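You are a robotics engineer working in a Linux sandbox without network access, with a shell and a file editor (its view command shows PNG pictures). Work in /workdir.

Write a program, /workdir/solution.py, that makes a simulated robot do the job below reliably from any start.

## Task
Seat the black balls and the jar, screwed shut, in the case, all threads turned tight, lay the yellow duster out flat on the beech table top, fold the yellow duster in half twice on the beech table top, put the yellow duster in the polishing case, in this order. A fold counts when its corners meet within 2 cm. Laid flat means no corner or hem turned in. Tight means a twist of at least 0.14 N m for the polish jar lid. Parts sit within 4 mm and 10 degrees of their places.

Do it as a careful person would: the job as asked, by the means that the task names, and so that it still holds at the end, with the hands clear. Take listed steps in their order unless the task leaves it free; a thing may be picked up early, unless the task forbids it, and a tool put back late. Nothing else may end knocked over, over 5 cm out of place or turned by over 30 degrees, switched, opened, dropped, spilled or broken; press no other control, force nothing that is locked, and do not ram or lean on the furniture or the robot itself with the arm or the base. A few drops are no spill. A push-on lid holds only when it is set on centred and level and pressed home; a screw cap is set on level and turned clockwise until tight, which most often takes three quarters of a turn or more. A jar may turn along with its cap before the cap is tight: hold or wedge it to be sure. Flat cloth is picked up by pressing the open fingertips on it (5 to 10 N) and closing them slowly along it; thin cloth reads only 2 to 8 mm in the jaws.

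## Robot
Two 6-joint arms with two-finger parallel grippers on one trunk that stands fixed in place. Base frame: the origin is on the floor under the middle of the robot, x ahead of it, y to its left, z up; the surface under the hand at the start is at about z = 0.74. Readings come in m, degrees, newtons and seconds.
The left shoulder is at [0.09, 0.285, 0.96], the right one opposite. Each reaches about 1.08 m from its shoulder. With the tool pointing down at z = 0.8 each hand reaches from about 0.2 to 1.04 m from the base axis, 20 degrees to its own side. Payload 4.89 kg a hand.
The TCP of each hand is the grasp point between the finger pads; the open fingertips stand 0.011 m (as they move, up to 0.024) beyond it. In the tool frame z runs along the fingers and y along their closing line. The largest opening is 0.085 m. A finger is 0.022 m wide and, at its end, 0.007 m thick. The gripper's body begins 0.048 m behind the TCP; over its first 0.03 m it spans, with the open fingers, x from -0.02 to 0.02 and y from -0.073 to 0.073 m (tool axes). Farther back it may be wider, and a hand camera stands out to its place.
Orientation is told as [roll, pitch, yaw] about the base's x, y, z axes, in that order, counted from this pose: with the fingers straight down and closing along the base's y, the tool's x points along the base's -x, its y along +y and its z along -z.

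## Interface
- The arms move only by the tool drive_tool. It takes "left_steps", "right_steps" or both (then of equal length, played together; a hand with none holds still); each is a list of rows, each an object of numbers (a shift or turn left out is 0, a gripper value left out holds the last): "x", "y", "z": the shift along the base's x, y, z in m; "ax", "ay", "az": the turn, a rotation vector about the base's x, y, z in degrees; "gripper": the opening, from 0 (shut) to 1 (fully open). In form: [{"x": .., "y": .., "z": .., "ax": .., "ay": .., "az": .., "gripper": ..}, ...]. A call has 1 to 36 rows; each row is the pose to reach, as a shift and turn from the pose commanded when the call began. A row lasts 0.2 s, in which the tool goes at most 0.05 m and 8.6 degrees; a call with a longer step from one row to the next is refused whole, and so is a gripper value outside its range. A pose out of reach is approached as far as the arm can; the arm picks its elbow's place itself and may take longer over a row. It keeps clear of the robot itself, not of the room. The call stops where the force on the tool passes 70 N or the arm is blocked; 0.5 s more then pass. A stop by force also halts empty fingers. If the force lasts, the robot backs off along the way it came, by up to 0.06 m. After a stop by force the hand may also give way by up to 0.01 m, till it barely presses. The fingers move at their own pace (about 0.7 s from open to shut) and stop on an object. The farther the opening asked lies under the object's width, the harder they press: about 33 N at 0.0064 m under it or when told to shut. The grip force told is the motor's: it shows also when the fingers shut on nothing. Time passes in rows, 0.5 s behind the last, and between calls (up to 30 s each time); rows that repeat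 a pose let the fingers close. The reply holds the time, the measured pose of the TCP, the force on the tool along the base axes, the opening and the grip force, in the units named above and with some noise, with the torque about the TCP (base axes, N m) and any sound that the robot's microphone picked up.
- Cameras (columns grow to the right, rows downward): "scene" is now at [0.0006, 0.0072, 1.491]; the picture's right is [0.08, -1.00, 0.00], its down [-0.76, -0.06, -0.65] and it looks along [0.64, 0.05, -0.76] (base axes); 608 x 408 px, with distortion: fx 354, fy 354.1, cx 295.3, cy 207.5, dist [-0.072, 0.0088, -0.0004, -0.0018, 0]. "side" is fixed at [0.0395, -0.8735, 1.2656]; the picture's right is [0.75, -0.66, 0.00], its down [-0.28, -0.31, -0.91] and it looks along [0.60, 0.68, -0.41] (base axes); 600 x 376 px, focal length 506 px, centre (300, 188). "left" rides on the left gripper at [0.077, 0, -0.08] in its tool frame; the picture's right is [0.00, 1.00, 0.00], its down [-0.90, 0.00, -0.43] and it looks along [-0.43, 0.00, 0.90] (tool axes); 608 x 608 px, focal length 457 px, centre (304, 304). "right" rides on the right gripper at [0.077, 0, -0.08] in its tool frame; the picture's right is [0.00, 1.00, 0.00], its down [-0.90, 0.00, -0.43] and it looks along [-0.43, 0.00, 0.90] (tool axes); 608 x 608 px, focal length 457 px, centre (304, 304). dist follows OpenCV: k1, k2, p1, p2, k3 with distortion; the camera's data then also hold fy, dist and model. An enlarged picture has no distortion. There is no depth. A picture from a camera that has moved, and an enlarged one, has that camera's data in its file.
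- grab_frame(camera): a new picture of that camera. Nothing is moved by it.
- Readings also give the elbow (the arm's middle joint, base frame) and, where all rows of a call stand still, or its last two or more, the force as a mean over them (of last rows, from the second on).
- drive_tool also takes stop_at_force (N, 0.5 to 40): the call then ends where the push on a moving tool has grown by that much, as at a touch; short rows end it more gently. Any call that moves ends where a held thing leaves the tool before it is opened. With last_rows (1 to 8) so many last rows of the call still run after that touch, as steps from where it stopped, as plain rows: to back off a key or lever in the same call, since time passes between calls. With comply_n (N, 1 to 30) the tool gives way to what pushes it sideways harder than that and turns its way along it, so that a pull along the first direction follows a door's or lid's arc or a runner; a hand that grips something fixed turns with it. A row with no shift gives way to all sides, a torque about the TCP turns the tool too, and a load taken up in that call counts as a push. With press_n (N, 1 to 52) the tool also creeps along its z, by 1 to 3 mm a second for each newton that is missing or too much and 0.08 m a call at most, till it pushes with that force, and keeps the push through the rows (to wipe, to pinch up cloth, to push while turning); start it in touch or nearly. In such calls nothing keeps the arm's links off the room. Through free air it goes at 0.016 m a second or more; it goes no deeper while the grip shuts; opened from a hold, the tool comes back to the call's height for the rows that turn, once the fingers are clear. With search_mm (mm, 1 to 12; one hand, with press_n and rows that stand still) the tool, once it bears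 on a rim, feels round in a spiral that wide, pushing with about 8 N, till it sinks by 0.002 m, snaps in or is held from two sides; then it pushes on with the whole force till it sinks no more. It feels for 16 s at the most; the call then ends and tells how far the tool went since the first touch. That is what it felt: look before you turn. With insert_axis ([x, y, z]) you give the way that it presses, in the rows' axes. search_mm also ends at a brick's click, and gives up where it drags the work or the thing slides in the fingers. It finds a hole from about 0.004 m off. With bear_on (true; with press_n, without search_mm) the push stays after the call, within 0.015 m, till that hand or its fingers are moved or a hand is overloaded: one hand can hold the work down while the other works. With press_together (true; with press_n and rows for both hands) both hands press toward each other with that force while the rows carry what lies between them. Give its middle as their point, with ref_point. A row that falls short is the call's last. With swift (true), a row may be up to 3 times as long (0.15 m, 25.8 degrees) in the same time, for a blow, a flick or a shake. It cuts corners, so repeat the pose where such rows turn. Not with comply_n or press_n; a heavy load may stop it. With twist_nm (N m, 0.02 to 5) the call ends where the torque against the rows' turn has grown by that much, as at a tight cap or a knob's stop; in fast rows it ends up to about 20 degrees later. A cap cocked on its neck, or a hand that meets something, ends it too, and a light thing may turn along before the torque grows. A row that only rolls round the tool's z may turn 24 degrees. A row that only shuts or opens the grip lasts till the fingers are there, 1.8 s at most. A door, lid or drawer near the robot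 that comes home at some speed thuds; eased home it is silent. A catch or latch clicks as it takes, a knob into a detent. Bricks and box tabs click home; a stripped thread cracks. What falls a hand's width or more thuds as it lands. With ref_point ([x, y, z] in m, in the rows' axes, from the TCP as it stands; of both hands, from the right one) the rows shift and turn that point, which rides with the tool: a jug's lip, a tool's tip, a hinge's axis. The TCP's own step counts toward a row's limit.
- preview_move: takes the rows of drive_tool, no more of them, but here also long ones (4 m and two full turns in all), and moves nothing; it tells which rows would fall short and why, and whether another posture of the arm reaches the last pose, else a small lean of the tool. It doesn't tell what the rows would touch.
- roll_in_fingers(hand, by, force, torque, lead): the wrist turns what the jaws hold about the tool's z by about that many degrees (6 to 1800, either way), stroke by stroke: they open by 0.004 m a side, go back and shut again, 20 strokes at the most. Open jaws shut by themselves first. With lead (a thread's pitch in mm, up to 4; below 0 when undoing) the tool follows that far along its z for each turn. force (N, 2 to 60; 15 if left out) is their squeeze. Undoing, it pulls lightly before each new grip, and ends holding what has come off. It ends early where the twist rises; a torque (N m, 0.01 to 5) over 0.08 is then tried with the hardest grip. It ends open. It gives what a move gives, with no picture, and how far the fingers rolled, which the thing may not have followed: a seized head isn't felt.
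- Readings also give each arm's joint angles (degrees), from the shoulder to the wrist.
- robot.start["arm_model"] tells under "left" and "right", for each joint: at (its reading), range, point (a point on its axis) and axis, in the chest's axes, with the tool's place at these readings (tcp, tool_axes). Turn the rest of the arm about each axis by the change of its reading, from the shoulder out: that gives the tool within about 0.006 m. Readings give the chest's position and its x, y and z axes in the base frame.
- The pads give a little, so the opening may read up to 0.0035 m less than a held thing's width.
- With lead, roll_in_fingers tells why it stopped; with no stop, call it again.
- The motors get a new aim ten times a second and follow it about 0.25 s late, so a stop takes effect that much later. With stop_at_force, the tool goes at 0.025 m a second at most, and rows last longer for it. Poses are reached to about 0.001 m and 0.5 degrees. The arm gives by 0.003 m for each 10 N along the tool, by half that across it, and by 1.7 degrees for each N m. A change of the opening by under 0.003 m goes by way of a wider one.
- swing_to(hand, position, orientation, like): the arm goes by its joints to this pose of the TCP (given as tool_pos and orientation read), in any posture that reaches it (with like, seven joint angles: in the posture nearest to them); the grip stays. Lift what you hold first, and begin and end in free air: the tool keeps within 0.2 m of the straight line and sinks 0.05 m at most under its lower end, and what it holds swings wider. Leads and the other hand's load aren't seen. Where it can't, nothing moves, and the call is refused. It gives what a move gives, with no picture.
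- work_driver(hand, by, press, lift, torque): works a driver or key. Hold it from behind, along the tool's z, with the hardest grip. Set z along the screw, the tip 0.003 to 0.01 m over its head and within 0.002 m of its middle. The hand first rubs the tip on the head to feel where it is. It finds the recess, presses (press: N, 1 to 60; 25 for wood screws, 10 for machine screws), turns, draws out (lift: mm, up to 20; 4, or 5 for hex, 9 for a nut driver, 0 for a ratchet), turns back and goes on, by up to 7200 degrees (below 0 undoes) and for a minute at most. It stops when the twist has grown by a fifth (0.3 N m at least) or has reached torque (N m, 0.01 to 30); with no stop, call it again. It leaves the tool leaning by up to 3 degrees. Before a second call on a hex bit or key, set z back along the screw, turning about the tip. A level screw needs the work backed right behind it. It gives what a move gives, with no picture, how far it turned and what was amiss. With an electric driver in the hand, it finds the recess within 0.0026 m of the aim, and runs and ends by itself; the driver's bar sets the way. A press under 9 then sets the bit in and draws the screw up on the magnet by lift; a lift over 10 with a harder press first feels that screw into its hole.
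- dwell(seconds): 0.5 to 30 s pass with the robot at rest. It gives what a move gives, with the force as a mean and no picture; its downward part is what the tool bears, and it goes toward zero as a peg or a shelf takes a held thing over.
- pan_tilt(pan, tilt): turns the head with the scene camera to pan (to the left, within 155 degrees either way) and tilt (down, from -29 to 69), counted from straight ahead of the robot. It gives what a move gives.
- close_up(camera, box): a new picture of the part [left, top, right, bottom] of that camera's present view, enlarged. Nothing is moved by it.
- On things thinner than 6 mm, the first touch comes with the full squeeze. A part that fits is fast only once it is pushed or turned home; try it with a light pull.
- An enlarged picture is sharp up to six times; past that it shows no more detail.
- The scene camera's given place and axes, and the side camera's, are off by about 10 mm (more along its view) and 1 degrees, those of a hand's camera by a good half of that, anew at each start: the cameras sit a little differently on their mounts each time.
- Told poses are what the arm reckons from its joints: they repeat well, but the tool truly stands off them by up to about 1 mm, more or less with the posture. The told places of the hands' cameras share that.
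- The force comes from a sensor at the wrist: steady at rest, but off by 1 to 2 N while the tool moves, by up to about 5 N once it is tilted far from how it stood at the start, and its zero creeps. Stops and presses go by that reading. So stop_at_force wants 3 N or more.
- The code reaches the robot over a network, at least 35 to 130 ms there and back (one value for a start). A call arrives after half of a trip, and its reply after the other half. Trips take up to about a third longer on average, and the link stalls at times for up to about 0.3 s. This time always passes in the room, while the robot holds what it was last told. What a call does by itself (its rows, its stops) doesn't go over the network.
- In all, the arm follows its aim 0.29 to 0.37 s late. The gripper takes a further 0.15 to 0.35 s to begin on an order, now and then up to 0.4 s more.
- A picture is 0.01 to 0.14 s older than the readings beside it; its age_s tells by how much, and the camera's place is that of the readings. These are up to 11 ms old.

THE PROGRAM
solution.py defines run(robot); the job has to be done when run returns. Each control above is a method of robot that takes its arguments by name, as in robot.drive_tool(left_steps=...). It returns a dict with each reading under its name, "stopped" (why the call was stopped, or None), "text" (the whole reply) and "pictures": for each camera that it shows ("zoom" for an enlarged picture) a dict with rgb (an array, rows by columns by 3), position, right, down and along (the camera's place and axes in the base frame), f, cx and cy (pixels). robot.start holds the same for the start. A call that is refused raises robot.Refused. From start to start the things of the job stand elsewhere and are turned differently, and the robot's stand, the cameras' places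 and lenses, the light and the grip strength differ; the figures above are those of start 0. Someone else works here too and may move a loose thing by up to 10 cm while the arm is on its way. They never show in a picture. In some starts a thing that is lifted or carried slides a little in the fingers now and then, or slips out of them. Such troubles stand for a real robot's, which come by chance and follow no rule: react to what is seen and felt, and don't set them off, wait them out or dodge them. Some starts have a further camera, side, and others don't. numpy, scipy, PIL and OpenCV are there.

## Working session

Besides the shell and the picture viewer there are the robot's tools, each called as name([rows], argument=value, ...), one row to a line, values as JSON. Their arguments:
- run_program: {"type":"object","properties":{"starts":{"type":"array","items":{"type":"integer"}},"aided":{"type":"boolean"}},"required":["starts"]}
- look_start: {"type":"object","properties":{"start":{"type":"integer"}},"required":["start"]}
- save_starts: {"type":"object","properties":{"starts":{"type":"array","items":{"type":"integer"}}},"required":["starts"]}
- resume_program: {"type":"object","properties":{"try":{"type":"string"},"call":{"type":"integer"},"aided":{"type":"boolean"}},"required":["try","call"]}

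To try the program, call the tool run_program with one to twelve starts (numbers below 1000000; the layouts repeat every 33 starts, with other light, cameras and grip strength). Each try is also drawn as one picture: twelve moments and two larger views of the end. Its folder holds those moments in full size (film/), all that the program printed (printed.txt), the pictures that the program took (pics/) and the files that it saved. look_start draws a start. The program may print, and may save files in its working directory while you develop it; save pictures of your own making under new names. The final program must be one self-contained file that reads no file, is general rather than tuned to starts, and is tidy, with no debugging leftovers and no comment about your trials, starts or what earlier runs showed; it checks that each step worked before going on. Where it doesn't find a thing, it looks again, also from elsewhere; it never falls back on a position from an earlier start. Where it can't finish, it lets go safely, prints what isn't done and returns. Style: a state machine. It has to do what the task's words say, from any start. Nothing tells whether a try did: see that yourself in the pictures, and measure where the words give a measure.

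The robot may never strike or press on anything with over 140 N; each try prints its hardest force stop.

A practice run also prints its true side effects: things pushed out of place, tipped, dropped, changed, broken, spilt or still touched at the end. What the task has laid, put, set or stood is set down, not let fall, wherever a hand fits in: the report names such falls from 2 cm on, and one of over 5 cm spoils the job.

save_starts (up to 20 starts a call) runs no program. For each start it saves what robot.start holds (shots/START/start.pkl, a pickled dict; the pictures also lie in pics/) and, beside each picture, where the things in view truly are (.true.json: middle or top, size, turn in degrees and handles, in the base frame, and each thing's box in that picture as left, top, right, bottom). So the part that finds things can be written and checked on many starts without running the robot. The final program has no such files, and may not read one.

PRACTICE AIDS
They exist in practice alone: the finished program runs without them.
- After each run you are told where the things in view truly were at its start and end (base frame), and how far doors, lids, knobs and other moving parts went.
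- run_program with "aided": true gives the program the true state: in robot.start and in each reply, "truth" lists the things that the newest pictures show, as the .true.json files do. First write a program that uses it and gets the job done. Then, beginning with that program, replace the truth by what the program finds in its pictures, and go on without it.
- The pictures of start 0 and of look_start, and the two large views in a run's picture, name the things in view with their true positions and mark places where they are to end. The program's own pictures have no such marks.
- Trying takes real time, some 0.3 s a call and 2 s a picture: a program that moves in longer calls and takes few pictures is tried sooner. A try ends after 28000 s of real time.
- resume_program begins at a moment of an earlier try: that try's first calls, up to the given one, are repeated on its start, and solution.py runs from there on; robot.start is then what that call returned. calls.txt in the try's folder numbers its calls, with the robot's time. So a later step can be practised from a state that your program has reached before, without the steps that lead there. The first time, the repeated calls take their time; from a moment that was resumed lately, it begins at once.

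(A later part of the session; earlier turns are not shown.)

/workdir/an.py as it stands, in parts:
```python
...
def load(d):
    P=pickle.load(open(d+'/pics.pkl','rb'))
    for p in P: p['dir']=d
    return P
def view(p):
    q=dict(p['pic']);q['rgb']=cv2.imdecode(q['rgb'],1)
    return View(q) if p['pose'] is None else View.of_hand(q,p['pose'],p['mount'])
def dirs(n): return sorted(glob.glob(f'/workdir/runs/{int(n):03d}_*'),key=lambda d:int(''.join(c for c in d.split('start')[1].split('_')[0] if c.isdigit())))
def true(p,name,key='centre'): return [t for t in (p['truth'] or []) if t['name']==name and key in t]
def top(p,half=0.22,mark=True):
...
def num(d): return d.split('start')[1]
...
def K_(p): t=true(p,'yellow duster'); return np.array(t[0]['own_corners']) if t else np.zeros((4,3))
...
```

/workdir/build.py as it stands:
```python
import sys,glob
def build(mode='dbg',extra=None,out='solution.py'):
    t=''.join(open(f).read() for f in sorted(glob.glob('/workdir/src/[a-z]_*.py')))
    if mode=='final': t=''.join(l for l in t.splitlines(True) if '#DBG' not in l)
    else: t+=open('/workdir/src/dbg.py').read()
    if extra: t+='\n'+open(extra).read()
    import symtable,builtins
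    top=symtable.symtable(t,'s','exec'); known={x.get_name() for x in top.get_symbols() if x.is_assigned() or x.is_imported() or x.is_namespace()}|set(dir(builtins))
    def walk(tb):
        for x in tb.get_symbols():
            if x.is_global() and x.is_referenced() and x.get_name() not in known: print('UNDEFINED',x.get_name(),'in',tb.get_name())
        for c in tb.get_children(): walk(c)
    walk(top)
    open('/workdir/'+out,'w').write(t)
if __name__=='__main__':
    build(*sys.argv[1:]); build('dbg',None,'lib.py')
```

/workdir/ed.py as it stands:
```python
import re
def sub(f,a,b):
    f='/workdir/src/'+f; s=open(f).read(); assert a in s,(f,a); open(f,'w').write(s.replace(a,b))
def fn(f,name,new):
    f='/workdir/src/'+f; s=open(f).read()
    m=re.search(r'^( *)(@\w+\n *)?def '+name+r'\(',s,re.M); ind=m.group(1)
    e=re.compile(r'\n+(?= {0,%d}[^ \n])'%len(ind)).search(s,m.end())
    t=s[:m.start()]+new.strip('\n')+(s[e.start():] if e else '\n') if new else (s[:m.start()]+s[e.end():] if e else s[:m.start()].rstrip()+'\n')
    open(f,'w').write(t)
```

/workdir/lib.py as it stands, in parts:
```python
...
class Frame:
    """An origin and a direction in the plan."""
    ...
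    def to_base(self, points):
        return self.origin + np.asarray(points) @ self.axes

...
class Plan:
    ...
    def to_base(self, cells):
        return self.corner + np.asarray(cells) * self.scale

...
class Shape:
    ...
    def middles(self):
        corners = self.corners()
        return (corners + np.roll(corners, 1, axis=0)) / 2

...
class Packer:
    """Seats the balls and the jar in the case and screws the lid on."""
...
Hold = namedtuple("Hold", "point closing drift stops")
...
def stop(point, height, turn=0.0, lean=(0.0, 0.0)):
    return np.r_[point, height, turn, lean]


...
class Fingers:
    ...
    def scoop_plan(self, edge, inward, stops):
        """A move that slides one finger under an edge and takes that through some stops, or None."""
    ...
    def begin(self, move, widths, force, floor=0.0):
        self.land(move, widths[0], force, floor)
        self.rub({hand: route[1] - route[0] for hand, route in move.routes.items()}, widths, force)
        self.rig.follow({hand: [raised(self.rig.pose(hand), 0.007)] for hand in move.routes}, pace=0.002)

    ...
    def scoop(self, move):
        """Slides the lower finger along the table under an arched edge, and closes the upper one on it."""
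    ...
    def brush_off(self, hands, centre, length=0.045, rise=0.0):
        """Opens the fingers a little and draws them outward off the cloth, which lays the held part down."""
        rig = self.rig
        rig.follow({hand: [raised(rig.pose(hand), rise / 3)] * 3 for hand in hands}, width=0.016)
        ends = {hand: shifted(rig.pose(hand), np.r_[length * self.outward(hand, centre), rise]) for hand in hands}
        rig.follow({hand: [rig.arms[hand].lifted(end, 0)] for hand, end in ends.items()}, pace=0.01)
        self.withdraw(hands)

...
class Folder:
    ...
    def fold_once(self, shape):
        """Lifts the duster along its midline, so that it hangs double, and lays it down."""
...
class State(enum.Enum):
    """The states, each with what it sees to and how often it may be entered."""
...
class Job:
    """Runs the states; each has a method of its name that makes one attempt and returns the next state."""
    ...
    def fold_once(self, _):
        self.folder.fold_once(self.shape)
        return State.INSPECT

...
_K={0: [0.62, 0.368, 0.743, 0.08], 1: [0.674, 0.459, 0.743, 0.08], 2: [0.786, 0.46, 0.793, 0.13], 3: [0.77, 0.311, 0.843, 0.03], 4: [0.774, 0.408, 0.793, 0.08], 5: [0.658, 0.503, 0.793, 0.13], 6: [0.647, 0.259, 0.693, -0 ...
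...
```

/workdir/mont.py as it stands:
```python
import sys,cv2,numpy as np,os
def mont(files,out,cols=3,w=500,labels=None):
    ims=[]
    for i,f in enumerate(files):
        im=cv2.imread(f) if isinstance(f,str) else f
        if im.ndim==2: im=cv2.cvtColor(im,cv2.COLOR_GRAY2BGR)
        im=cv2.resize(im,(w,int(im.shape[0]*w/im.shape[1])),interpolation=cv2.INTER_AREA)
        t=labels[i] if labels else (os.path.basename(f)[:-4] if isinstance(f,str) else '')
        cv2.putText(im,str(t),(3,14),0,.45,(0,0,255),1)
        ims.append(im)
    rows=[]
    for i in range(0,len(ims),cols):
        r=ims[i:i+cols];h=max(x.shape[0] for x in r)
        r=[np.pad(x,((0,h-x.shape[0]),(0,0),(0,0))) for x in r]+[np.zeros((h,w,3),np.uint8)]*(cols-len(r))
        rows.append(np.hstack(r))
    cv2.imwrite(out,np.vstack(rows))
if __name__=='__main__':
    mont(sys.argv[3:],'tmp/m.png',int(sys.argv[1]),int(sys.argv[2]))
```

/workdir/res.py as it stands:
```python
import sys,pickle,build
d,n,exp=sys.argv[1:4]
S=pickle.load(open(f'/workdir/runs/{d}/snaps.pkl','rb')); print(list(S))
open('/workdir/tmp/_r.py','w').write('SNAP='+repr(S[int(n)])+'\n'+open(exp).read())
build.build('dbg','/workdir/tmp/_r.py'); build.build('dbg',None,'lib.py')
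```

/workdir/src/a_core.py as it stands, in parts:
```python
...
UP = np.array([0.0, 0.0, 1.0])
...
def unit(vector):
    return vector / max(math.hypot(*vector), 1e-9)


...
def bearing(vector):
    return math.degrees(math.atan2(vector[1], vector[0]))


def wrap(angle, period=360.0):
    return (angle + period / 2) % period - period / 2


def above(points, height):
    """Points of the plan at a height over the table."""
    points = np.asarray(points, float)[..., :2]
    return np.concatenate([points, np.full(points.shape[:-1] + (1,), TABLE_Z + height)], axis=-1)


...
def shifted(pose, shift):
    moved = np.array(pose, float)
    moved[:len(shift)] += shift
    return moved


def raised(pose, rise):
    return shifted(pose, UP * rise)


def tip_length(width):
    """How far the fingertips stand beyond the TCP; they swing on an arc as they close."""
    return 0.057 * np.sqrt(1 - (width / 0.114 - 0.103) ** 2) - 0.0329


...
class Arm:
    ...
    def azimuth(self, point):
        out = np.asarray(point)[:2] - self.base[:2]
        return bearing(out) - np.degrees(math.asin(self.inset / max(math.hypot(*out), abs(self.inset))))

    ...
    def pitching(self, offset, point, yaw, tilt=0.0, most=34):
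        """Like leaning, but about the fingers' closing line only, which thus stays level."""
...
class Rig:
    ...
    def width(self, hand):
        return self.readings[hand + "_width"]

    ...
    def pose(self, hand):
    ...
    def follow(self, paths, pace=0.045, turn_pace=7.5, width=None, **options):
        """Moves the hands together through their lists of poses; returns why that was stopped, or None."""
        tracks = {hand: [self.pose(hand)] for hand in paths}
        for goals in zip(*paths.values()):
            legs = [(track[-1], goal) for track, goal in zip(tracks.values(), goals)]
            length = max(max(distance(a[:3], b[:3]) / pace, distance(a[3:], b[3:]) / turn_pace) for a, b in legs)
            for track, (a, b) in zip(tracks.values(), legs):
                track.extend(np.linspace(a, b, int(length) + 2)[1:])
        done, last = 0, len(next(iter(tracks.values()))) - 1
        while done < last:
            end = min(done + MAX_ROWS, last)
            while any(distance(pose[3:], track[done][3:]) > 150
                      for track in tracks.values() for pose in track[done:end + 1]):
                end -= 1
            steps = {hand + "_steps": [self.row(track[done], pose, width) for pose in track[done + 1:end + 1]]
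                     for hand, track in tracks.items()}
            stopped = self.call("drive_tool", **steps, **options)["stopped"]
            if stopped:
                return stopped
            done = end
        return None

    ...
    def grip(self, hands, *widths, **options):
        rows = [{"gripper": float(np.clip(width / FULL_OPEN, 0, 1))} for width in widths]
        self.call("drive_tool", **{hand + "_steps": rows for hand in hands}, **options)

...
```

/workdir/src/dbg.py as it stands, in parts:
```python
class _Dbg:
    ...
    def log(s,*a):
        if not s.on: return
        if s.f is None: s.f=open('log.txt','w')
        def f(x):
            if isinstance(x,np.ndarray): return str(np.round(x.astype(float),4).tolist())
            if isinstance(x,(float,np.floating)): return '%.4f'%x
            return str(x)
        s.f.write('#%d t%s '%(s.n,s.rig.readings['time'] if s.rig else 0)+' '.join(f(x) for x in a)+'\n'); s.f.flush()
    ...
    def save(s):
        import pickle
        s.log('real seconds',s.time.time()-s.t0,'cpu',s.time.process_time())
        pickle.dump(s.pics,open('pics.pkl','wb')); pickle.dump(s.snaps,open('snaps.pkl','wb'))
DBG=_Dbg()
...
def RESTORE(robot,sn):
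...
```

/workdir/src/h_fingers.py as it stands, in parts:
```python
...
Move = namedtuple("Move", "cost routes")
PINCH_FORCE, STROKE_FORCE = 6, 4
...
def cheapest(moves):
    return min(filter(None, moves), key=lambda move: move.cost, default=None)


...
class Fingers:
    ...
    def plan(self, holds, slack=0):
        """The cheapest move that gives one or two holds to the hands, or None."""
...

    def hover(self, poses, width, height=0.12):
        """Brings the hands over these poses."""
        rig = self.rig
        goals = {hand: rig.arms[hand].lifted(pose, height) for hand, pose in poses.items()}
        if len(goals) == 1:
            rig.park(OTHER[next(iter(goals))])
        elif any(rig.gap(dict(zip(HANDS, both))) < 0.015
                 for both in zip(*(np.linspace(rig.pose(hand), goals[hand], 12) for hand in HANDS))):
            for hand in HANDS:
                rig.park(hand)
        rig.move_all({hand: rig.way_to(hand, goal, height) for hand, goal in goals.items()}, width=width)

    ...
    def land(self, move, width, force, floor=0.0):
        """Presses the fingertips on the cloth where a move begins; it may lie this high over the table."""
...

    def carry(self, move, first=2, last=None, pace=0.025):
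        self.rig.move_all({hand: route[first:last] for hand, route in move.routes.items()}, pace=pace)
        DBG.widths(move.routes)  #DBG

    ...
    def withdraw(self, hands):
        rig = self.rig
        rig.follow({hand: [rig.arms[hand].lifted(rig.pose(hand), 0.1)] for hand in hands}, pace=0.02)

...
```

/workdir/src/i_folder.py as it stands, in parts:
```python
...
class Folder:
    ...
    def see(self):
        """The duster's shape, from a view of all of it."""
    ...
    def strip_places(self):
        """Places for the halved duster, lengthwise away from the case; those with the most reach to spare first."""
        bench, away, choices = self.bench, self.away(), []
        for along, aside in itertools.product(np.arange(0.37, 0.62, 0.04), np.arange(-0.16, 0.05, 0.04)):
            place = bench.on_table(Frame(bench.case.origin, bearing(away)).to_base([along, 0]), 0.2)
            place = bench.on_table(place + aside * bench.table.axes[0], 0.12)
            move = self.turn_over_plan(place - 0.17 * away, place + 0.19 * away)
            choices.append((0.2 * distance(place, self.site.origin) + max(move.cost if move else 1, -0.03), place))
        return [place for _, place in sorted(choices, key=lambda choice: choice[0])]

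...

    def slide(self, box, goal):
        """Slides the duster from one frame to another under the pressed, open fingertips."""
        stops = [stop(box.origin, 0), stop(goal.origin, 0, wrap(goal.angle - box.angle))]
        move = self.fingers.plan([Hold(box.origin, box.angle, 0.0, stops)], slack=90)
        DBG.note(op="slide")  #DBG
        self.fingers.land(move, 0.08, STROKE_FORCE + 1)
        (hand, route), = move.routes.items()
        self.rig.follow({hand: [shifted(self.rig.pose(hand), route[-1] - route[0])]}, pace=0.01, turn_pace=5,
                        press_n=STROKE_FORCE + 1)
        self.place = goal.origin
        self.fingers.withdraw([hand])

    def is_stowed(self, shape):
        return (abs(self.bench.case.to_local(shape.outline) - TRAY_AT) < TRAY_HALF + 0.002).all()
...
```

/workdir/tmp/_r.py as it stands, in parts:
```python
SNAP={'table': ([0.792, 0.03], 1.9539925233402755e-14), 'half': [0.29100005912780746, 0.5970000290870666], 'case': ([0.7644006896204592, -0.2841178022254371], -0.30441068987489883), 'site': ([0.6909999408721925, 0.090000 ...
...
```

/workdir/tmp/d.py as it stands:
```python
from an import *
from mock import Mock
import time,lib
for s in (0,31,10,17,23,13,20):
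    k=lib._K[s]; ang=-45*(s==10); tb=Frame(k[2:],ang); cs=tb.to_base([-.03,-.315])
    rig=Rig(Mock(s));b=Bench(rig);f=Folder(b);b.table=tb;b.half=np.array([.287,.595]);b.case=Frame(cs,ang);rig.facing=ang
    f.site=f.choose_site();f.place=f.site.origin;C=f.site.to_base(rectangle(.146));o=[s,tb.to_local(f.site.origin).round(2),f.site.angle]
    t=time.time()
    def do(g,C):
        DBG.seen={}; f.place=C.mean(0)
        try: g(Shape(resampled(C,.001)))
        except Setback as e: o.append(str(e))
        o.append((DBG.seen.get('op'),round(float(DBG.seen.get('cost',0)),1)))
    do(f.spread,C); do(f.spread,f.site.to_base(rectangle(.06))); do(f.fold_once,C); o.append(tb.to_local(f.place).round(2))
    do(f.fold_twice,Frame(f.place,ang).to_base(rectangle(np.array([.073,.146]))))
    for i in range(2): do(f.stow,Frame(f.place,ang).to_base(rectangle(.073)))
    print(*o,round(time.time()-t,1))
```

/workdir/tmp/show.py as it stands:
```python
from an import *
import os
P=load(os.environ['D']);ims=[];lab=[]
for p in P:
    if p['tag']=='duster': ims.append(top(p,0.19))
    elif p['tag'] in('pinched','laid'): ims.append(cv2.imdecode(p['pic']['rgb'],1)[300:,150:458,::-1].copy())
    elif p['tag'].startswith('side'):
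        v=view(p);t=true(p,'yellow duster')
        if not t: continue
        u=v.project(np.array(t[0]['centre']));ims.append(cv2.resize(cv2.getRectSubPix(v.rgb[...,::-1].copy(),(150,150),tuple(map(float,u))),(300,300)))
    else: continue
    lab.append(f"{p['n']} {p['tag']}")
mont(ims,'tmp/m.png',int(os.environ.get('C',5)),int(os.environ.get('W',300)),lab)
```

```bash
cd /workdir && python3 - <<'E'
from ed import *
sub('i_folder.py','np.arange(0.37, 0.62, 0.04)','np.arange(0.37, 0.72, 0.04)')
sub('i_folder.py','place - 0.17 * away, place + 0.19 * away','place - 0.16 * away, place + 0.16 * away')
fn('i_folder.py','slide','''
    def slide(self, box, goal):
        """Slides the duster from one frame to another, or half way if one hand hardly reaches both."""
        plans = []
        for share in (1.0, 0.5):
            place = box.origin + share * (goal.origin - box.origin)
            move = self.fingers.slide_plan(box.origin, place, share * wrap(goal.angle - box.angle))
            plans.append((move.cost - 1.5 * share if move else np.inf, move, place))
        _, move, place = min(plans, key=lambda plan: plan[0])
        DBG.note(op="slide", cost=move and move.cost)  #DBG
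        self.fingers.slide(move)
        self.place = place
''')
sub('h_fingers.py','''    def hover(self''','''    def slide_plan(self, start, end, turn):
        """A move that keeps both open fingertips on the table from one point to another, or None."""
        moves = []
        for (hand, arm), roll in itertools.product(self.rig.arms.items(), range(-60, 61, 15)):
            yaw = arm.azimuth(start) + roll - turn / 2
            route = [arm.pitching(UP * tip_length(0.08), above(point, 0.0), angle)
                     for point, angle in ((start, yaw), (end, yaw + turn))]
            if all(pose is not None for pose in route):
                moves.append(Move(sum(np.linalg.norm(pose[4:]) for pose in route) / 25 + abs(roll) / 300, {hand: route}))
        return cheapest(moves)

    def hover(self''')
sub('h_fingers.py','''    def carry(self''','''    def slide(self, move):
        self.land(move, 0.08, STROKE_FORCE + 1, floor=0.01)
        (hand, (start, end)), = move.routes.items()
        self.rig.follow({hand: [shifted(self.rig.pose(hand), end - start)]}, pace=0.012, turn_pace=5,
                        press_n=STROKE_FORCE + 1)
        self.withdraw([hand])

    def carry(self''')
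E
python3 build.py dbg && sed -i 's/for i in range(2): do(f.stow/for i in range(3): do(f.stow/; s/do(f.spread,C); //' tmp/d.py && python3 - < tmp/d.py
cat > exp/full.py <<'E'
def run(robot):
    job=Job(robot); DBG.rig=job.rig; DBG.on=True
    try: job.run()
    finally: DBG.save()
E
cat > exp/e18.py <<'E'
def run(robot):
    rig,b,f=RESTORE(robot,SNAP); job=Job(robot); job.rig,job.bench,job.folder,job.packer=rig,b,f,Packer(b); job.first=State.FOLD_ONCE
    def hook(j,s):
        if s is State.SPREAD: raise SystemExit
    DBG.hook=hook
    try: job.shape=f.see(); job.run()
    except SystemExit: pass
    finally: DBG.save()
E
python3 res.py 018_start78 182 exp/e18.py
```

```text
0 [-0.06  0.06] 0.0 ('single', 0.0) ('fold1', 0.4) [-0.07  0.09] ('fold2', 0.0) ('slide', 0.0) ('stow', 0.0) ('slide', 0.0) 1.3
31 [-0.1  0. ] 0.0 ('single', 0.0) ('fold1', 0.4) [-0.17  0.13] ('fold2', 0.0) ('slide', 0.0) ('stow', 0.0) ('slide', 0.5) 1.2
10 [-0.1   0.14] 45.0 ('single', 0.0) ('fold1', 1.0) [-0.15  0.09] ('fold2', 0.0) ('slide', 0.0) ('stow', 0.0) ('slide', 0.0) 1.3
17 [-0.04  0.06] 0.0 ('single', 0.0) ('fold1', 0.3) [-0.07  0.05] ('fold2', 0.0) ('slide', 0.0) ('stow', 0.0) ('slide', 0.0) 0.8
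23 [-0.1   0.04] 0.0 ('single', 0.0) ('fold1', 0.3) [-0.11  0.05] ('fold2', 0.0) ('slide', 0.0) ('stow', 0.0) ('slide', 0.0) 1.0
13 [-0.1   0.12] 0.0 ('single', 0.0) ('fold1', 0.5) [-0.17  0.33] ('fold2', 0.0) ('slide', 0.6) ('stow', 0.0) ('slide', 0.0) 0.9
20 [-0.1  0. ] 0.0 ('single', 0.0) ('fold1', 0.4) [-0.17  0.09] ('fold2', 0.0) ('slide', 0.0) ('stow', 0.0) ('slide', 0.2) 0.8
[110, 125, 144, 163, 182, 200, 216, 238]
```

resume_program(try="018_start78", call=182, aided=true)

```text
start 78: the program ran to its end; ended at 457 s after 40 calls; force stops 0; side effects: none; picture: runs/026_start78/film.png
truly, at the start (base frame, m): polish jar middle [0.708, -0.464, 0.763], turned -115.0 degrees; black ball middle [0.599, -0.207, 0.746], turned -95.0 degrees; black ball middle [0.578, -0.326, 0.751], turned -79.0 degrees; polish jar lid middle [0.672, -0.104, 0.746], turned -151.0 degrees; yellow duster middle [0.776, 0.351, 0.762], its own corners [[0.786, 0.357, 0.74], [0.767, 0.25, 0.742], [0.723, 0.362, 0.765], [0.825, 0.466, 0.741]], 23% lying open; beech table top top [0.793, 0.03, 0.74], turned 90.0 degrees; polishing case top [0.729, -0.285, 0.745], turned -90.0 degrees; ball rest middle [0.571, -0.306, 0.744], turned 23.0 degrees; polishing case middle [0.763, -0.285, 0.75], turned -90.0 degrees
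truly, at the end (base frame, m): polish jar middle [0.856, -0.285, 0.767], turned -92.0 degrees; black ball middle [0.599, -0.207, 0.746], turned -95.0 degrees; black ball middle [0.578, -0.326, 0.751], turned -79.0 degrees; polish jar lid middle [0.856, -0.285, 0.788], turned 105.0 degrees; yellow duster middle [0.632, 0.177, 0.746], its own corners [[0.674, 0.271, 0.751], [0.691, 0.256, 0.754], [0.691, 0.26, 0.741], [0.7, 0.101, 0.741]], 31% lying open; beech table top top [0.793, 0.03, 0.74], turned 90.0 degrees; polishing case top [0.73, -0.285, 0.745], turned -90.0 degrees; ball rest middle [0.571, -0.306, 0.744], turned 23.0 degrees
```

```bash
cd /workdir && cat > tmp/r.sh <<'E'
D=$(ls -d runs/* | tail -1); export D
grep -h "TRUE\|NOTE" $D/log.txt | grep -v "NOTE folds" | sed 's/ top .*//' | cut -c1-170; C=${C:-7} W=${W:-230} python3 - < tmp/show.py
E
bash tmp/r.sh
```

```text
#3 t373.3 TRUE seen [[0.837, -0.05, 0.753], [0.832, 0.24, 0.752], [0.55, 0.236, 0.748], [0.551, -0.052, 0.741]] open 0.9800
#3 t373.3 NOTE op fold1 picks [[0.6959, 0.2237], [0.7027, -0.036]] cost 0.3697
#18 t414.4 TRUE seen [[0.673, -0.031, 0.755], [0.689, 0.258, 0.758], [0.692, 0.262, 0.747], [0.676, -0.03, 0.745]] open 0.4800
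#18 t414.4 NOTE excess [-0.0151, 0.0039, 0.001, 0.002] dent 0.0077
#18 t414.4 NOTE op fold2 picks [[0.6217, -0.0292], [0.6272, 0.2651]]
#30 t439.4 TRUE pinched [[0.673, -0.03, 0.753], [0.687, 0.254, 0.758], [0.69, 0.259, 0.746], [0.667, -0.027, 0.741]] open 0.4600
#33 t449.5 TRUE laid [[0.676, 0.27, 0.753], [0.69, 0.255, 0.754], [0.691, 0.26, 0.741], [0.7, 0.101, 0.741]] open 0.3100
#39 t456.9 TRUE seen [[0.674, 0.271, 0.751], [0.691, 0.256, 0.754], [0.691, 0.26, 0.741], [0.7, 0.101, 0.741]] open 0.3100
```

View /workdir/tmp/m.png

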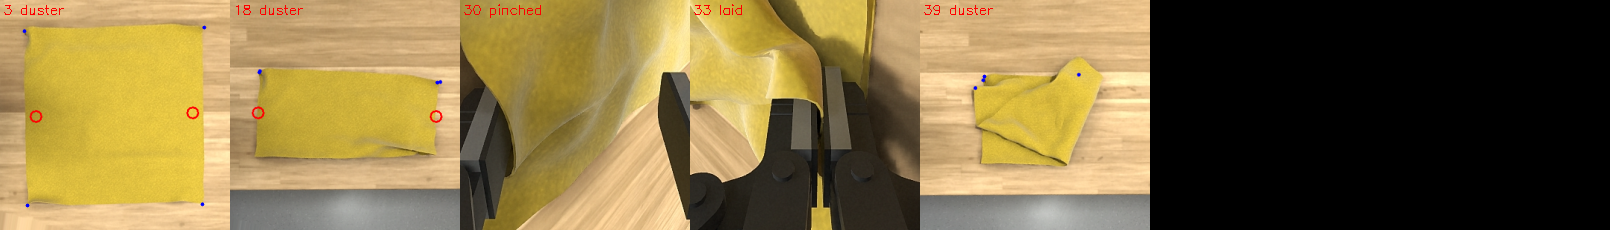

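```bash
cd /workdir && grep "  \. drive" runs/026_start78/log.txt | sed -n 4,26p | cut -c1-250 | sed 's/drive_tool//; s/_steps//g'; python3 - <<'E'
from an import *
P=load('runs/026_start78')
mont([top(P[1],.16)]+[view(p).rgb[...,::-1].copy() for p in P[2:4]],'tmp/m.png',3,560,['']*3)
E
```

```text
#6 t383.2   .  {'left': 12, 'stop_at_force': 4.0} l [0.6958, 0.223, 0.7626] [-88.4, -0.1, 0.2] w 0.0504 g 0.2000 F [-0.4, 0.6, 0.9] Tz 0.0000 stopped in row 7 (left hand): the force on the tool changed by as much as was asked; the com
#7 t385.4   .  {'right': 12, 'stop_at_force': 4.0} r [0.7031, -0.0362, 0.7628] [91.2, -0.2, 0.1] w 0.0501 g 0.1000 F [0.3, 0.5, 1.0] Tz 0.0400 stopped in row 8 (right hand): the force on the tool changed by as much as was asked; the c
#8 t387.1   .  {'left': 5, 'right': 5, 'press_n': 6} l [0.6959, 0.223, 0.7622] [-88.4, -0.0, 0.2] w 0.0507 g 1.4000 F [-0.4, 0.0, 5.9] Tz -0.0100 r [0.7032, -0.0362, 0.7625] [91.2, -0.1, 0.1] w 0.0501 g 1.0000 F [-0.6, -0.2, 5.7
#9 t391.6   .  {'left': 12, 'right': 12, 'press_n': 6} l [0.6962, 0.223, 0.7656] [-88.3, -0.1, 0.3] w 0.0020 g 21.9000 F [0.0, 0.3, 6.2] Tz -0.0100 r [0.7036, -0.0362, 0.7678] [91.1, 0.1, 0.2] w 0.0064 g 17.8000 F [1.7, -0.5, 6.
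#10 t393.7   .  {'left': 4, 'right': 4} l [0.6959, 0.2231, 0.7701] [-88.3, -0.2, 0.3] w 0.0020 g 21.9000 F [-0.7, 0.0, 0.0] Tz -0.0100 r [0.7027, -0.0364, 0.7715] [91.1, -0.2, 0.2] w 0.0020 g 22.2000 F [-0.3, 0.5, 2.5] Tz -0.010
#11 t401.4   .  {'left': 35, 'right': 35} l [0.5527, 0.2558, 0.7696] [-90.2, 34.9, -0.4] w 0.0020 g 22.2000 F [-1.6, 1.9, 2.4] Tz -0.1900 r [0.5517, -0.0042, 0.7692] [89.9, 34.8, -0.3] w 0.0020 g 21.3000 F [0.9, 1.5, -1.1] Tz -0
#12 t402.6   .  {'left': 3, 'right': 3} l [0.5528, 0.2558, 0.7729] [-90.2, 34.9, -0.4] w 0.0160 g 0.1000 F [-2.1, 1.6, 1.7] Tz -0.1600 r [0.5519, -0.0042, 0.7724] [89.9, 34.8, -0.3] w 0.0160 g 0.2000 F [0.3, 1.4, -1.8] Tz -0.140
#13 t404.1   .  {'left': 4, 'right': 4} l [0.5182, 0.2567, 0.7818] [-90.2, 34.9, -0.4] w 0.0160 g 0.2000 F [-1.8, 1.4, 1.7] Tz -0.1500 r [0.5166, -0.0042, 0.7813] [89.9, 34.9, -0.3] w 0.0160 g 0.1000 F [0.7, 1.7, -1.9] Tz -0.170
#14 t405.4   .  {'left': 3, 'right': 3} l [0.5179, 0.2564, 0.8401] [-90.2, 34.9, -0.4] w 0.0160 g 0.1000 F [-1.7, 1.2, 1.9] Tz -0.1300 r [0.5168, -0.0043, 0.8397] [89.9, 34.8, -0.3] w 0.0160 g 0.1000 F [0.6, 1.8, -2.1] Tz -0.170
#15 t410.0   .  {'right': 20} r [0.4828, -0.573, 1.0906] [-37.5, -0.3, -0.2] w 0.0160 g 0.0000 F [0.5, 0.5, -0.2] Tz 0.0000 
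#16 t413.3   .  {'left': 13} l [0.5633, 0.1423, 1.1404] [-15.7, -0.2, 0.4] w 0.0851 g 0.1000 F [-0.5, 0.2, -0.2] Tz -0.0200 
#19 t418.1   .  {'left': 13} l [0.6217, -0.0153, 0.8602] [-91.1, -0.2, 0.0] w 0.0804 g 0.1000 F [-0.2, 0.2, 0.2] Tz -0.0200 
#20 t419.7   .  {'left': 5} l [0.6223, -0.0154, 0.7779] [-91.0, 0.2, 0.1] w 0.0804 g 0.2000 F [-0.2, -0.3, 1.0] Tz -0.0100 
#21 t422.5   .  {'left': 12, 'stop_at_force': 4.0} l [0.6225, -0.0152, 0.7551] [-91.1, 0.1, 0.1] w 0.0809 g 1.0000 F [-0.1, 0.4, 1.3] Tz -0.0200 stopped in row 11 (left hand): the force on the tool changed by as much as was asked; the
#22 t424.1   .  {'left': 5, 'press_n': 3} l [0.6226, -0.0152, 0.7549] [-91.1, 0.2, 0.1] w 0.0809 g 1.1000 F [0.2, 0.4, 2.8] Tz -0.0200 
#23 t427.4   .  {'left': 12, 'press_n': 3} l [0.6224, -0.0159, 0.7648] [-91.0, 0.2, -0.2] w 0.0395 g 0.8000 F [0.5, 1.0, 2.9] Tz -0.0100 
#24 t428.9   .  {'left': 4} l [0.6224, -0.0159, 0.7682] [-91.0, 0.1, -0.2] w 0.0392 g 0.0000 F [-0.3, 0.3, 0.2] Tz -0.0100 stopped in row 4 (left hand): the held thing left the tool; the commanded pose is now the measured one
#25 t430.3   .  {'left': 4} l [0.6221, -0.0158, 0.8398] [-91.0, 0.2, -0.2] w 0.0392 g 0.0000 F [-0.2, 0.6, 0.0] Tz -0.0100 
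#26 t434.2   .  {'left': 16} l [0.6214, -0.0434, 0.8599] [-1.3, 0.8, 47.8] w 0.0504 g 0.1000 F [1.2, 1.7, 1.9] Tz 0.1400 
#27 t435.6   .  {'left': 4} l [0.6221, -0.0431, 0.7902] [-1.0, 0.9, 48.1] w 0.0504 g 0.1000 F [0.7, 1.8, 2.7] Tz 0.0900 
#28 t437.6   .  {'left': 7, 'stop_at_force': 4.0} l [0.6222, -0.0435, 0.7772] [-1.0, 1.1, 48.0] w 0.0501 g 0.0000 F [1.8, 2.5, 3.3] Tz 0.2000 stopped in row 7 (left hand): the force on the tool changed by as much as was asked; the com
#29 t439.4   .  {'left': 6} l [0.6215, -0.005, 0.7784] [-1.1, 1.0, 48.0] w 0.0504 g 0.0000 F [1.9, 2.1, 2.2] Tz 0.2300 
#31 t442.2   .  {'left': 10} l [0.6216, -0.0236, 0.7629] [-0.9, 1.0, 47.9] w 0.0017 g 18.6000 F [1.3, 1.8, 2.2] Tz 0.1600 
```

View /workdir/tmp/m.png

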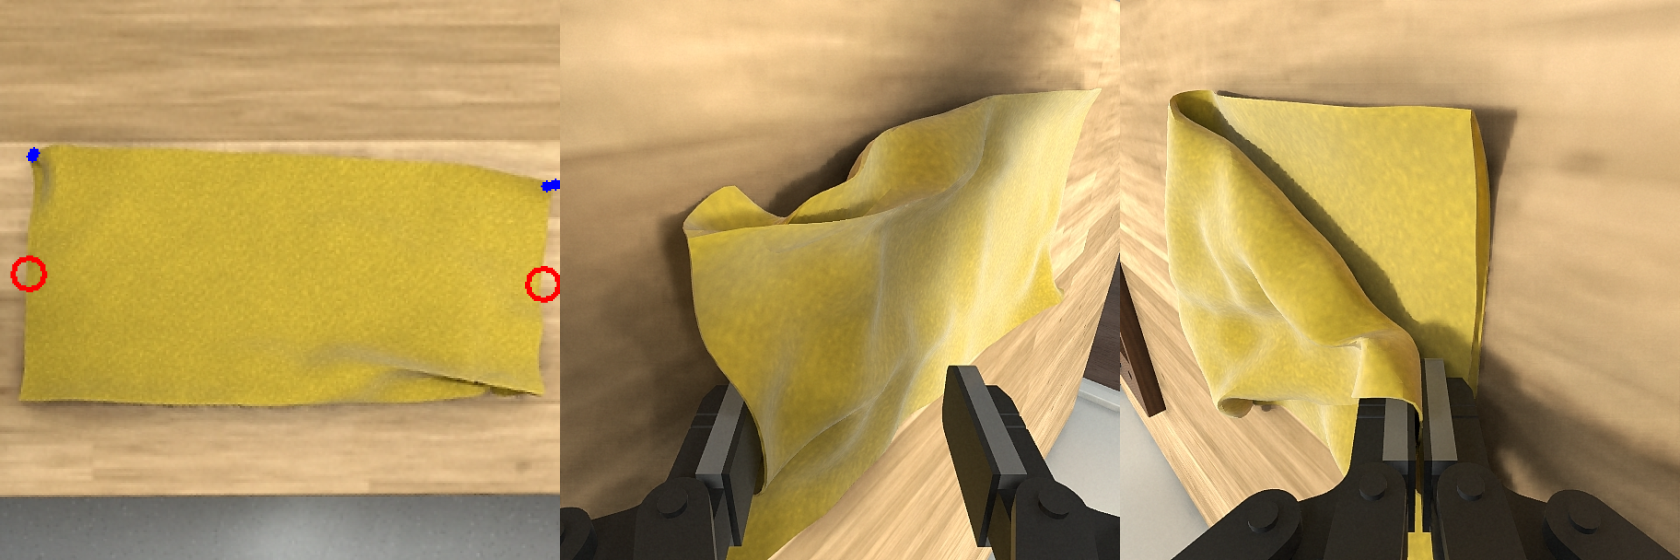

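```bash
cd /workdir && cat > exp/e19.py <<'E'
PINCH_FORCE=4
def trial(f,edge,way,span,force,inset=0.014):
    F,rig=f.fingers,f.rig
    p=edge+inset*way; m=F.plan([Hold(p,bearing(way)+90,0,[stop(p,.02)])]); F.begin(m,(.08,span),force)
    if span<.02: rig.grip(m.routes,.025)
    F.withdraw(m.routes)
    q=edge+.023*way; m=F.scoop_plan(edge,way,[stop(q,.009,0,48*way),stop(q+.025*way,.06,0,40*way)]); (H,R),=m.routes.items()
    F.hover({H:R[0]},.05); rig.move(H,raised(R[0],.012)); DBG.pic(H,'laid'); DBG.pics[-1]['lab']=f'{span} {force}'
    try: F.scoop(m)
    except Setback: pass
    F.carry(m); DBG.pic(H,'laid'); DBG.pics[-1]['lab']=f"{rig.width(H)} {rig.readings[H+'_grip_force']}"; DBG.pics[-1]['edge']=(edge,way)
    rig.move(H,R[2],pace=.015); F.brush_off([H],edge+.1*way,.022,.015)
    m=F.plan([Hold(p,bearing(way)+90,0,[stop(p,.02)])]); F.begin(m,(.05,.08),3); F.withdraw(m.routes)
def run(robot):
    rig,b,f=RESTORE(robot,SNAP)
    try:
        f.fold_once(f.see())
        for span,force in ((.04,3),(.02,3),(.005,3)):
            sh=f.see(); M=sorted(sh.middles(),key=lambda m:m[1]); w=unit(M[3]-M[0])
            trial(f,M[0],w,span,force); trial(f,M[3],-w,span,force)
        f.see()
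    finally: DBG.save()
E
python3 - <<'E'
s=open('tmp/show.py').read()
s=s.replace("[300:,150:458,::-1]","[150:,60:518,::-1]").replace("""{p['tag']}")""","""{p.get('lab',p.get('op',''))}")""")
open('tmp/show.py','w').write(s)
E
python3 res.py 018_start78 182 exp/e19.py
```

```text
[110, 125, 144, 163, 182, 200, 216, 238]
```

resume_program(try="018_start78", call=182, aided=true)

```text
start 78: the program ran to its end; ended at 868 s after 222 calls; force stops 0; side effects: none; picture: runs/027_start78/film.png
truly, at the start (base frame, m): polish jar middle [0.708, -0.464, 0.763], turned -115.0 degrees; black ball middle [0.599, -0.207, 0.746], turned -95.0 degrees; black ball middle [0.578, -0.326, 0.751], turned -79.0 degrees; polish jar lid middle [0.672, -0.104, 0.746], turned -151.0 degrees; yellow duster middle [0.776, 0.351, 0.762], its own corners [[0.786, 0.357, 0.74], [0.767, 0.25, 0.742], [0.723, 0.362, 0.765], [0.825, 0.466, 0.741]], 23% lying open; beech table top top [0.793, 0.03, 0.74], turned 90.0 degrees; polishing case top [0.729, -0.285, 0.745], turned -90.0 degrees; ball rest middle [0.571, -0.306, 0.744], turned 23.0 degrees; polishing case middle [0.763, -0.285, 0.75], turned -90.0 degrees
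truly, at the end (base frame, m): polish jar middle [0.856, -0.285, 0.767], turned -92.0 degrees; black ball middle [0.599, -0.207, 0.746], turned -95.0 degrees; black ball middle [0.578, -0.326, 0.751], turned -79.0 degrees; polish jar lid middle [0.856, -0.285, 0.788], turned 105.0 degrees; yellow duster middle [0.631, 0.126, 0.745], its own corners [[0.679, -0.015, 0.743], [0.66, 0.265, 0.742], [0.654, 0.276, 0.748], [0.71, -0.002, 0.754]], 44% lying open; beech table top top [0.793, 0.03, 0.74], turned 90.0 degrees; polishing case top [0.73, -0.285, 0.745], turned -90.0 degrees; ball rest middle [0.571, -0.306, 0.744], turned 23.0 degrees
```

```bash
cd /workdir && C=7 W=270 bash tmp/r.sh | grep -v pinched
```

```text
#3 t373.3 TRUE seen [[0.837, -0.05, 0.753], [0.832, 0.24, 0.752], [0.55, 0.236, 0.748], [0.551, -0.052, 0.741]] open 0.9800
#3 t373.3 NOTE op fold1 picks [[0.696, 0.2235], [0.7028, -0.0361]] cost 0.3698
#18 t418.2 TRUE seen [[0.674, -0.022, 0.754], [0.681, 0.265, 0.753], [0.685, 0.286, 0.748], [0.709, -0.007, 0.753]] open 0.5300
#29 t446.1 TRUE laid [[0.672, -0.026, 0.742], [0.682, 0.261, 0.753], [0.687, 0.282, 0.749], [0.699, -0.009, 0.754]] open 0.5000
#37 t457.3 TRUE laid [[0.667, -0.004, 0.805], [0.682, 0.262, 0.753], [0.687, 0.283, 0.749], [0.702, -0.008, 0.753]] open 0.4900
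#61 t517.6 TRUE laid [[0.68, -0.025, 0.751], [0.67, 0.264, 0.752], [0.671, 0.283, 0.749], [0.712, -0.005, 0.753]] open 0.4900
#69 t528.9 TRUE laid [[0.68, -0.026, 0.751], [0.678, 0.236, 0.804], [0.674, 0.246, 0.805], [0.712, -0.006, 0.754]] open 0.4600
#85 t564.5 TRUE seen [[0.68, -0.026, 0.751], [0.687, 0.263, 0.753], [0.681, 0.281, 0.748], [0.712, -0.006, 0.754]] open 0.5200
#96 t592.2 TRUE laid [[0.658, -0.029, 0.741], [0.69, 0.26, 0.754], [0.687, 0.278, 0.748], [0.686, -0.014, 0.754]] open 0.4700
#104 t603.5 TRUE laid [[0.653, 0.006, 0.802], [0.688, 0.26, 0.754], [0.687, 0.278, 0.748], [0.69, -0.014, 0.753]] open 0.4500
#128 t667.1 TRUE laid [[0.671, -0.024, 0.744], [0.656, 0.262, 0.755], [0.659, 0.28, 0.746], [0.696, -0.009, 0.754]] open 0.4200
#136 t678.4 TRUE laid [[0.674, -0.022, 0.744], [0.672, 0.248, 0.804], [0.639, 0.255, 0.783], [0.697, -0.008, 0.754]] open 0.4200
#152 t714.9 TRUE seen [[0.674, -0.022, 0.744], [0.685, 0.267, 0.75], [0.673, 0.281, 0.745], [0.697, -0.008, 0.754]] open 0.4600
#164 t745.8 TRUE laid [[0.656, -0.028, 0.745], [0.691, 0.259, 0.75], [0.681, 0.274, 0.746], [0.675, -0.017, 0.748]] open 0.4100
#172 t757.2 TRUE laid [[0.652, 0.015, 0.806], [0.688, 0.268, 0.75], [0.678, 0.283, 0.746], [0.687, -0.008, 0.748]] open 0.4300
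#197 t820.3 TRUE laid [[0.673, -0.016, 0.743], [0.654, 0.269, 0.752], [0.646, 0.284, 0.746], [0.71, 0.003, 0.754]] open 0.4000
#205 t831.6 TRUE laid [[0.679, -0.015, 0.743], [0.646, 0.245, 0.789], [0.635, 0.245, 0.797], [0.71, -0.002, 0.754]] open 0.4000
#221 t867.4 TRUE seen [[0.679, -0.015, 0.743], [0.66, 0.265, 0.742], [0.654, 0.276, 0.748], [0.71, -0.002, 0.754]] open 0.4400
```

View /workdir/tmp/m.png

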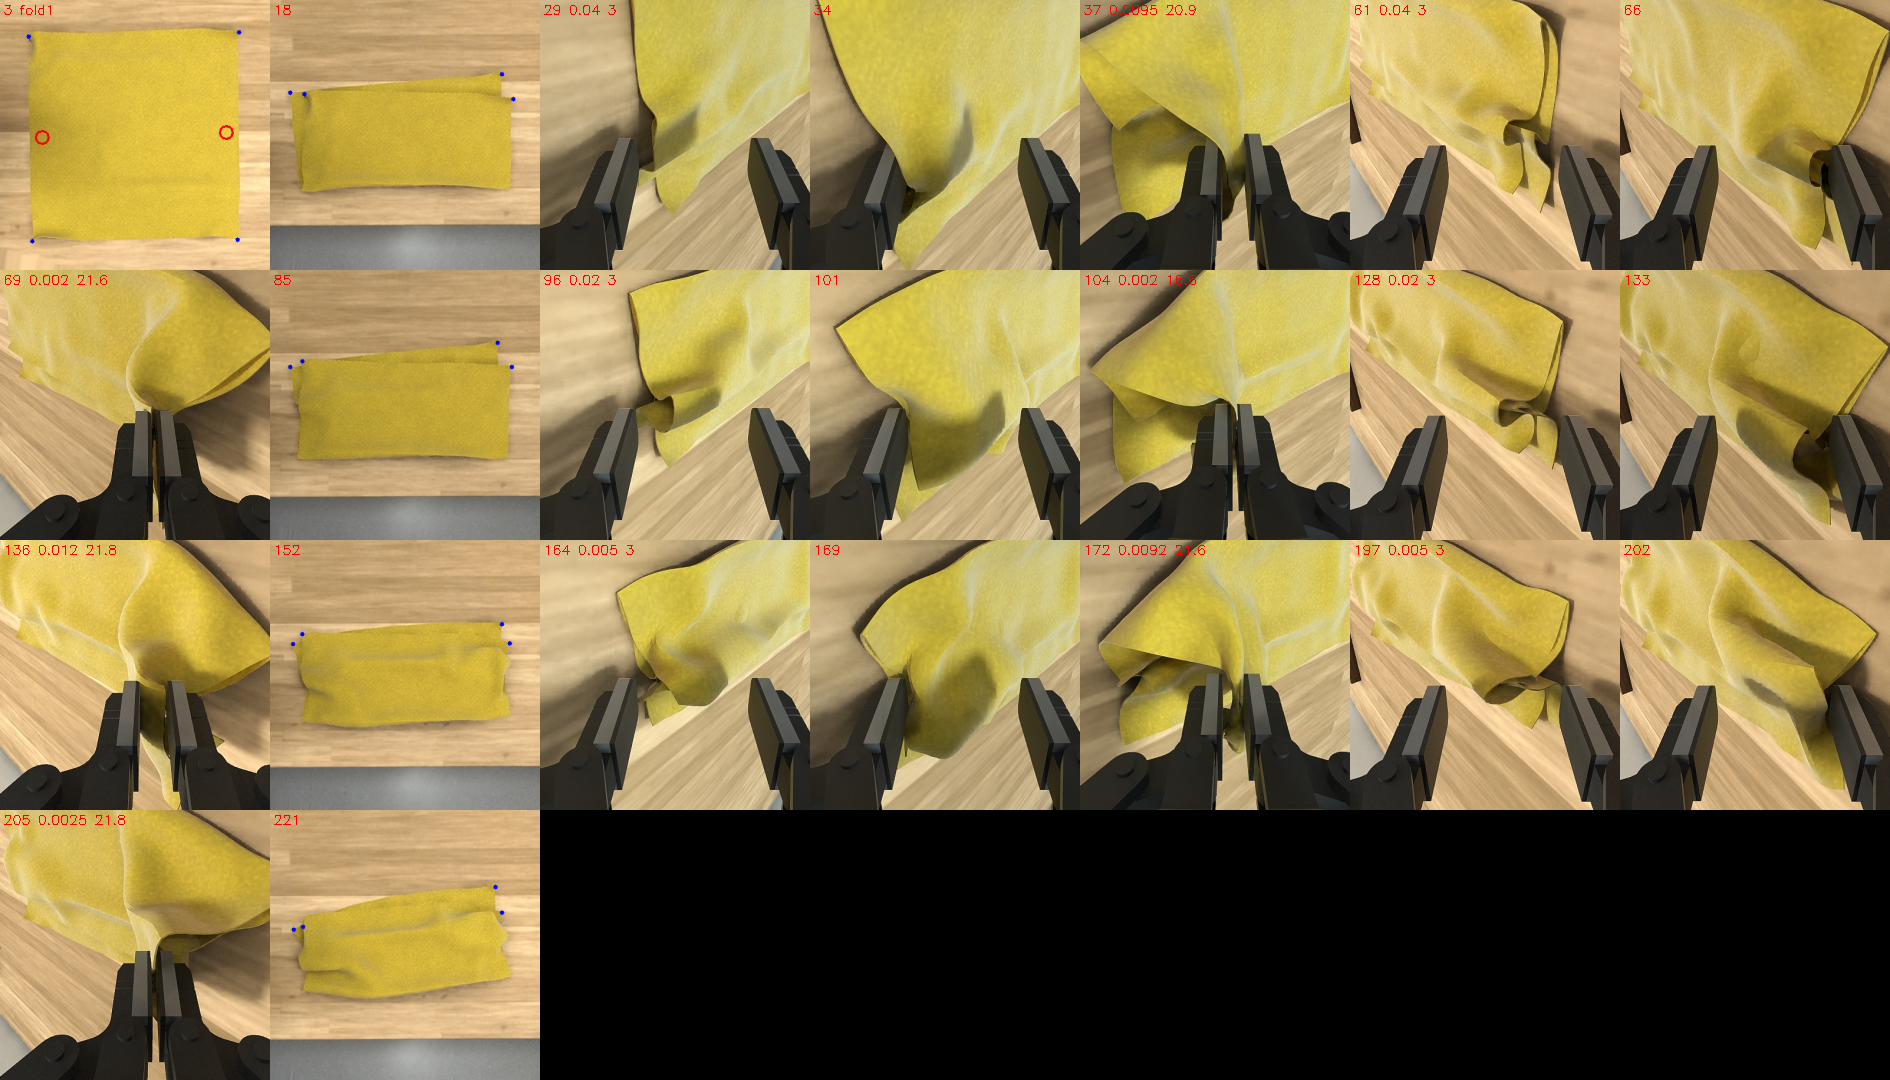

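```bash
cd /workdir && grep "  \. drive" runs/027_start78/log.txt | sed -n 2,8p | sed 's/drive_tool//; s/_steps//g; s/stopped.*//' | cut -c1-260; python3 - <<'E'
from an import *
for n in (18,22):
  for d in dirs(n):
    if not os.path.exists(d+'/pics.pkl'): continue
    P=[p for p in load(d) if p['tag']=='duster']
    for a,b in zip(P,P[1:]):
        if b.get('step')=='f1':
            A,K=K_(a),K_(b); D=cdist(K,K); pr=((0,1),(3,2)) if D[0,1]<D[0,3] else ((0,3),(1,2))
            L=[l for l in open(d+'/log.txt') if a['n']<int(l[1:].split()[0])<b['n'] and "12, 'press_n'" in l]
            import re
            print(n,num(d),(np.linalg.norm(A-np.roll(A,1,0),axis=1)*1000).round(),[((K[i]-K[j])*1000).round().tolist() for i,j in pr],re.findall(r'w ([0-9.]+) g',L[0]) if L else '')
E
```

```text
#4 t379.4   .  {'left': 20, 'right': 20} l [0.6962, 0.2241, 0.8602] [-88.5, -0.2, 0.1] w 0.0501 g 0.1000 F [-0.8, -0.1, 0.3] Tz -0.0300 r [0.7028, -0.036, 0.8593] [91.3, 0.1, 0.0] w 0.0496 g 0.1000 F [0.5, 0.3, -0.4] Tz 0.0100 
#5 t381.1   .  {'left': 5, 'right': 5} l [0.696, 0.2234, 0.778] [-88.5, 0.2, 0.2] w 0.0501 g 0.1000 F [-0.4, 0.4, 0.6] Tz -0.0200 r [0.7028, -0.036, 0.7782] [91.7, -0.3, -0.0] w 0.0496 g 0.1000 F [-0.1, 0.3, 0.1] Tz 0.0300 
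#6 t383.1   .  {'left': 12, 'stop_at_force': 4.0} l [0.696, 0.2234, 0.7625] [-88.5, 0.2, 0.2] w 0.0504 g 0.3000 F [-0.2, 0.4, 1.0] Tz -0.0200 
#7 t385.4   .  {'right': 12, 'stop_at_force': 4.0} r [0.7031, -0.0358, 0.7628] [91.7, -0.3, -0.0] w 0.0496 g 0.2000 F [0.0, 0.1, 1.0] Tz 0.0300 
#8 t387.0   .  {'left': 5, 'right': 5, 'press_n': 4} l [0.696, 0.2234, 0.7624] [-88.5, 0.2, 0.2] w 0.0504 g 1.0000 F [0.4, -0.1, 2.7] Tz -0.0200 r [0.7033, -0.0357, 0.7626] [91.7, -0.2, -0.0] w 0.0501 g 0.7000 F [-0.6, 0.1, 3.9] Tz 0.0200 
#9 t395.5   .  {'left': 12, 'right': 12, 'press_n': 4} l [0.6961, 0.2227, 0.7658] [-88.4, 0.3, 0.2] w 0.0039 g 2.0000 F [-0.7, 0.2, 4.9] Tz -0.0200 r [0.7031, -0.0358, 0.7658] [91.7, -0.2, -0.0] w 0.0020 g 22.0000 F [-0.4, 0.1, 4.1] Tz -0.0100 
#10 t397.6   .  {'left': 4, 'right': 4} l [0.6959, 0.2227, 0.7709] [-88.5, 0.3, 0.2] w 0.0020 g 22.0000 F [-0.2, 0.3, 0.1] Tz -0.0300 r [0.7032, -0.036, 0.7703] [91.7, -0.3, -0.0] w 0.0020 g 22.1000 F [0.6, 0.4, -0.6] Tz 0.0000 
18 33 [ 12. 287.  14. 281.] [[-5.0, 1.0, -2.0], [-4.0, 2.0, -5.0]] ['0.0504', '0.0497']
18 39 [276.  10. 289.  29.] [[-3.0, 10.0, 0.0], [6.0, -11.0, 18.0]] ['0.0499', '0.0504']
18 78 [286. 290. 282. 288.] [[10.0, 0.0, -13.0], [1.0, -1.0, -1.0]] ['0.0028', '0.0028']
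22 0 [275. 292. 293. 278.] [[-11.0, 3.0, 0.0], [-25.0, 11.0, -3.0]] ['0.0029', '0.0020']
22 1 [292. 291. 281. 291.] [[5.0, -1.0, 0.0], [0.0, -4.0, -9.0]] ['0.0023', '0.0021']
22 2 [278. 296. 290. 286.] [[10.0, 8.0, -1.0], [15.0, 29.0, 8.0]] ['0.0020', '0.0020']
22 6 [290. 295. 290. 286.] [[3.0, 0.0, -16.0], [-1.0, 8.0, -5.0]] ['0.0025', '0.0021']
22 7 [288. 290. 293. 295.] [[0.0, 5.0, 5.0], [-2.0, 3.0, 0.0]] ['0.0020', '0.0020']
22 9 [282. 284. 291. 286.] [[8.0, 3.0, -17.0], [1.0, -7.0, -15.0]] ['0.0020', '0.0020']
22 12 [293. 288. 289. 293.] [[3.0, 3.0, 2.0], [6.0, 1.0, 7.0]] ['0.0021', '0.0032']
22 15 [278. 286. 292. 284.] [[15.0, 9.0, 0.0], [28.0, 11.0, -18.0]] ['0.0020', '0.0056']
22 17 [291. 293. 289. 291.] [[3.0, 1.0, 5.0], [6.0, 1.0, 8.0]] ['0.0019', '0.0019']
22 19 [280. 290. 296. 291.] [[-6.0, 1.0, -6.0], [-17.0, -2.0, 5.0]] ['0.0021', '0.0021']
```

```bash
cd /workdir && python3 - <<'E'
from an import *
import lib
for d in dirs(22):
    S=pickle.load(open(d+'/snaps.pkl','rb')); s=next(iter(S.values())); T=Frame(*s['table']); h=np.array(s['half']); k=lib._K[int(num(d))%33]
    print(num(d),'left',round(1000*(T.to_base([-.15,h[1]])[1]-k[3])),'front',round(1000*(T.to_base([-h[0],.1])[0]-k[2])),round(T.angle,1),end=' | ')
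ims=[cv2.imread(sorted(glob.glob(f'shots/{s}/pics/*scene.png'))[0]) for s in (0,3,10,13,17,20,23,27,31,6,9,16)]
mont(ims,'tmp/m.png',4,400,[str(s) for s in (0,3,10,13,17,20,23,27,31,6,9,16)])
print([t for t in json.load(open(glob.glob('shots/0/pics/*scene.true.json')[0])) if 'table' in t['name']])
E
```

```text
0 left 595 front -290 0.0 | 1 left 595 front -290 0.0 | 2 left 597 front -288 0.0 | 4 left 596 front -290 -0.2 | 6 left 595 front -288 -0.0 | 7 left 595 front -290 -0.3 | 9 left 595 front -290 0.0 | 11 left 601 front -290 0.0 | 12 left 597 front -288 0.0 | 15 left 595 front -288 0.0 | 17 left 597 front -286 0.0 | 19 left 597 front -290 -0.0 | Traceback (most recent call last):
  File "<stdin>", line 8, in <module>
TypeError: string indices must be integers, not 'str'
```

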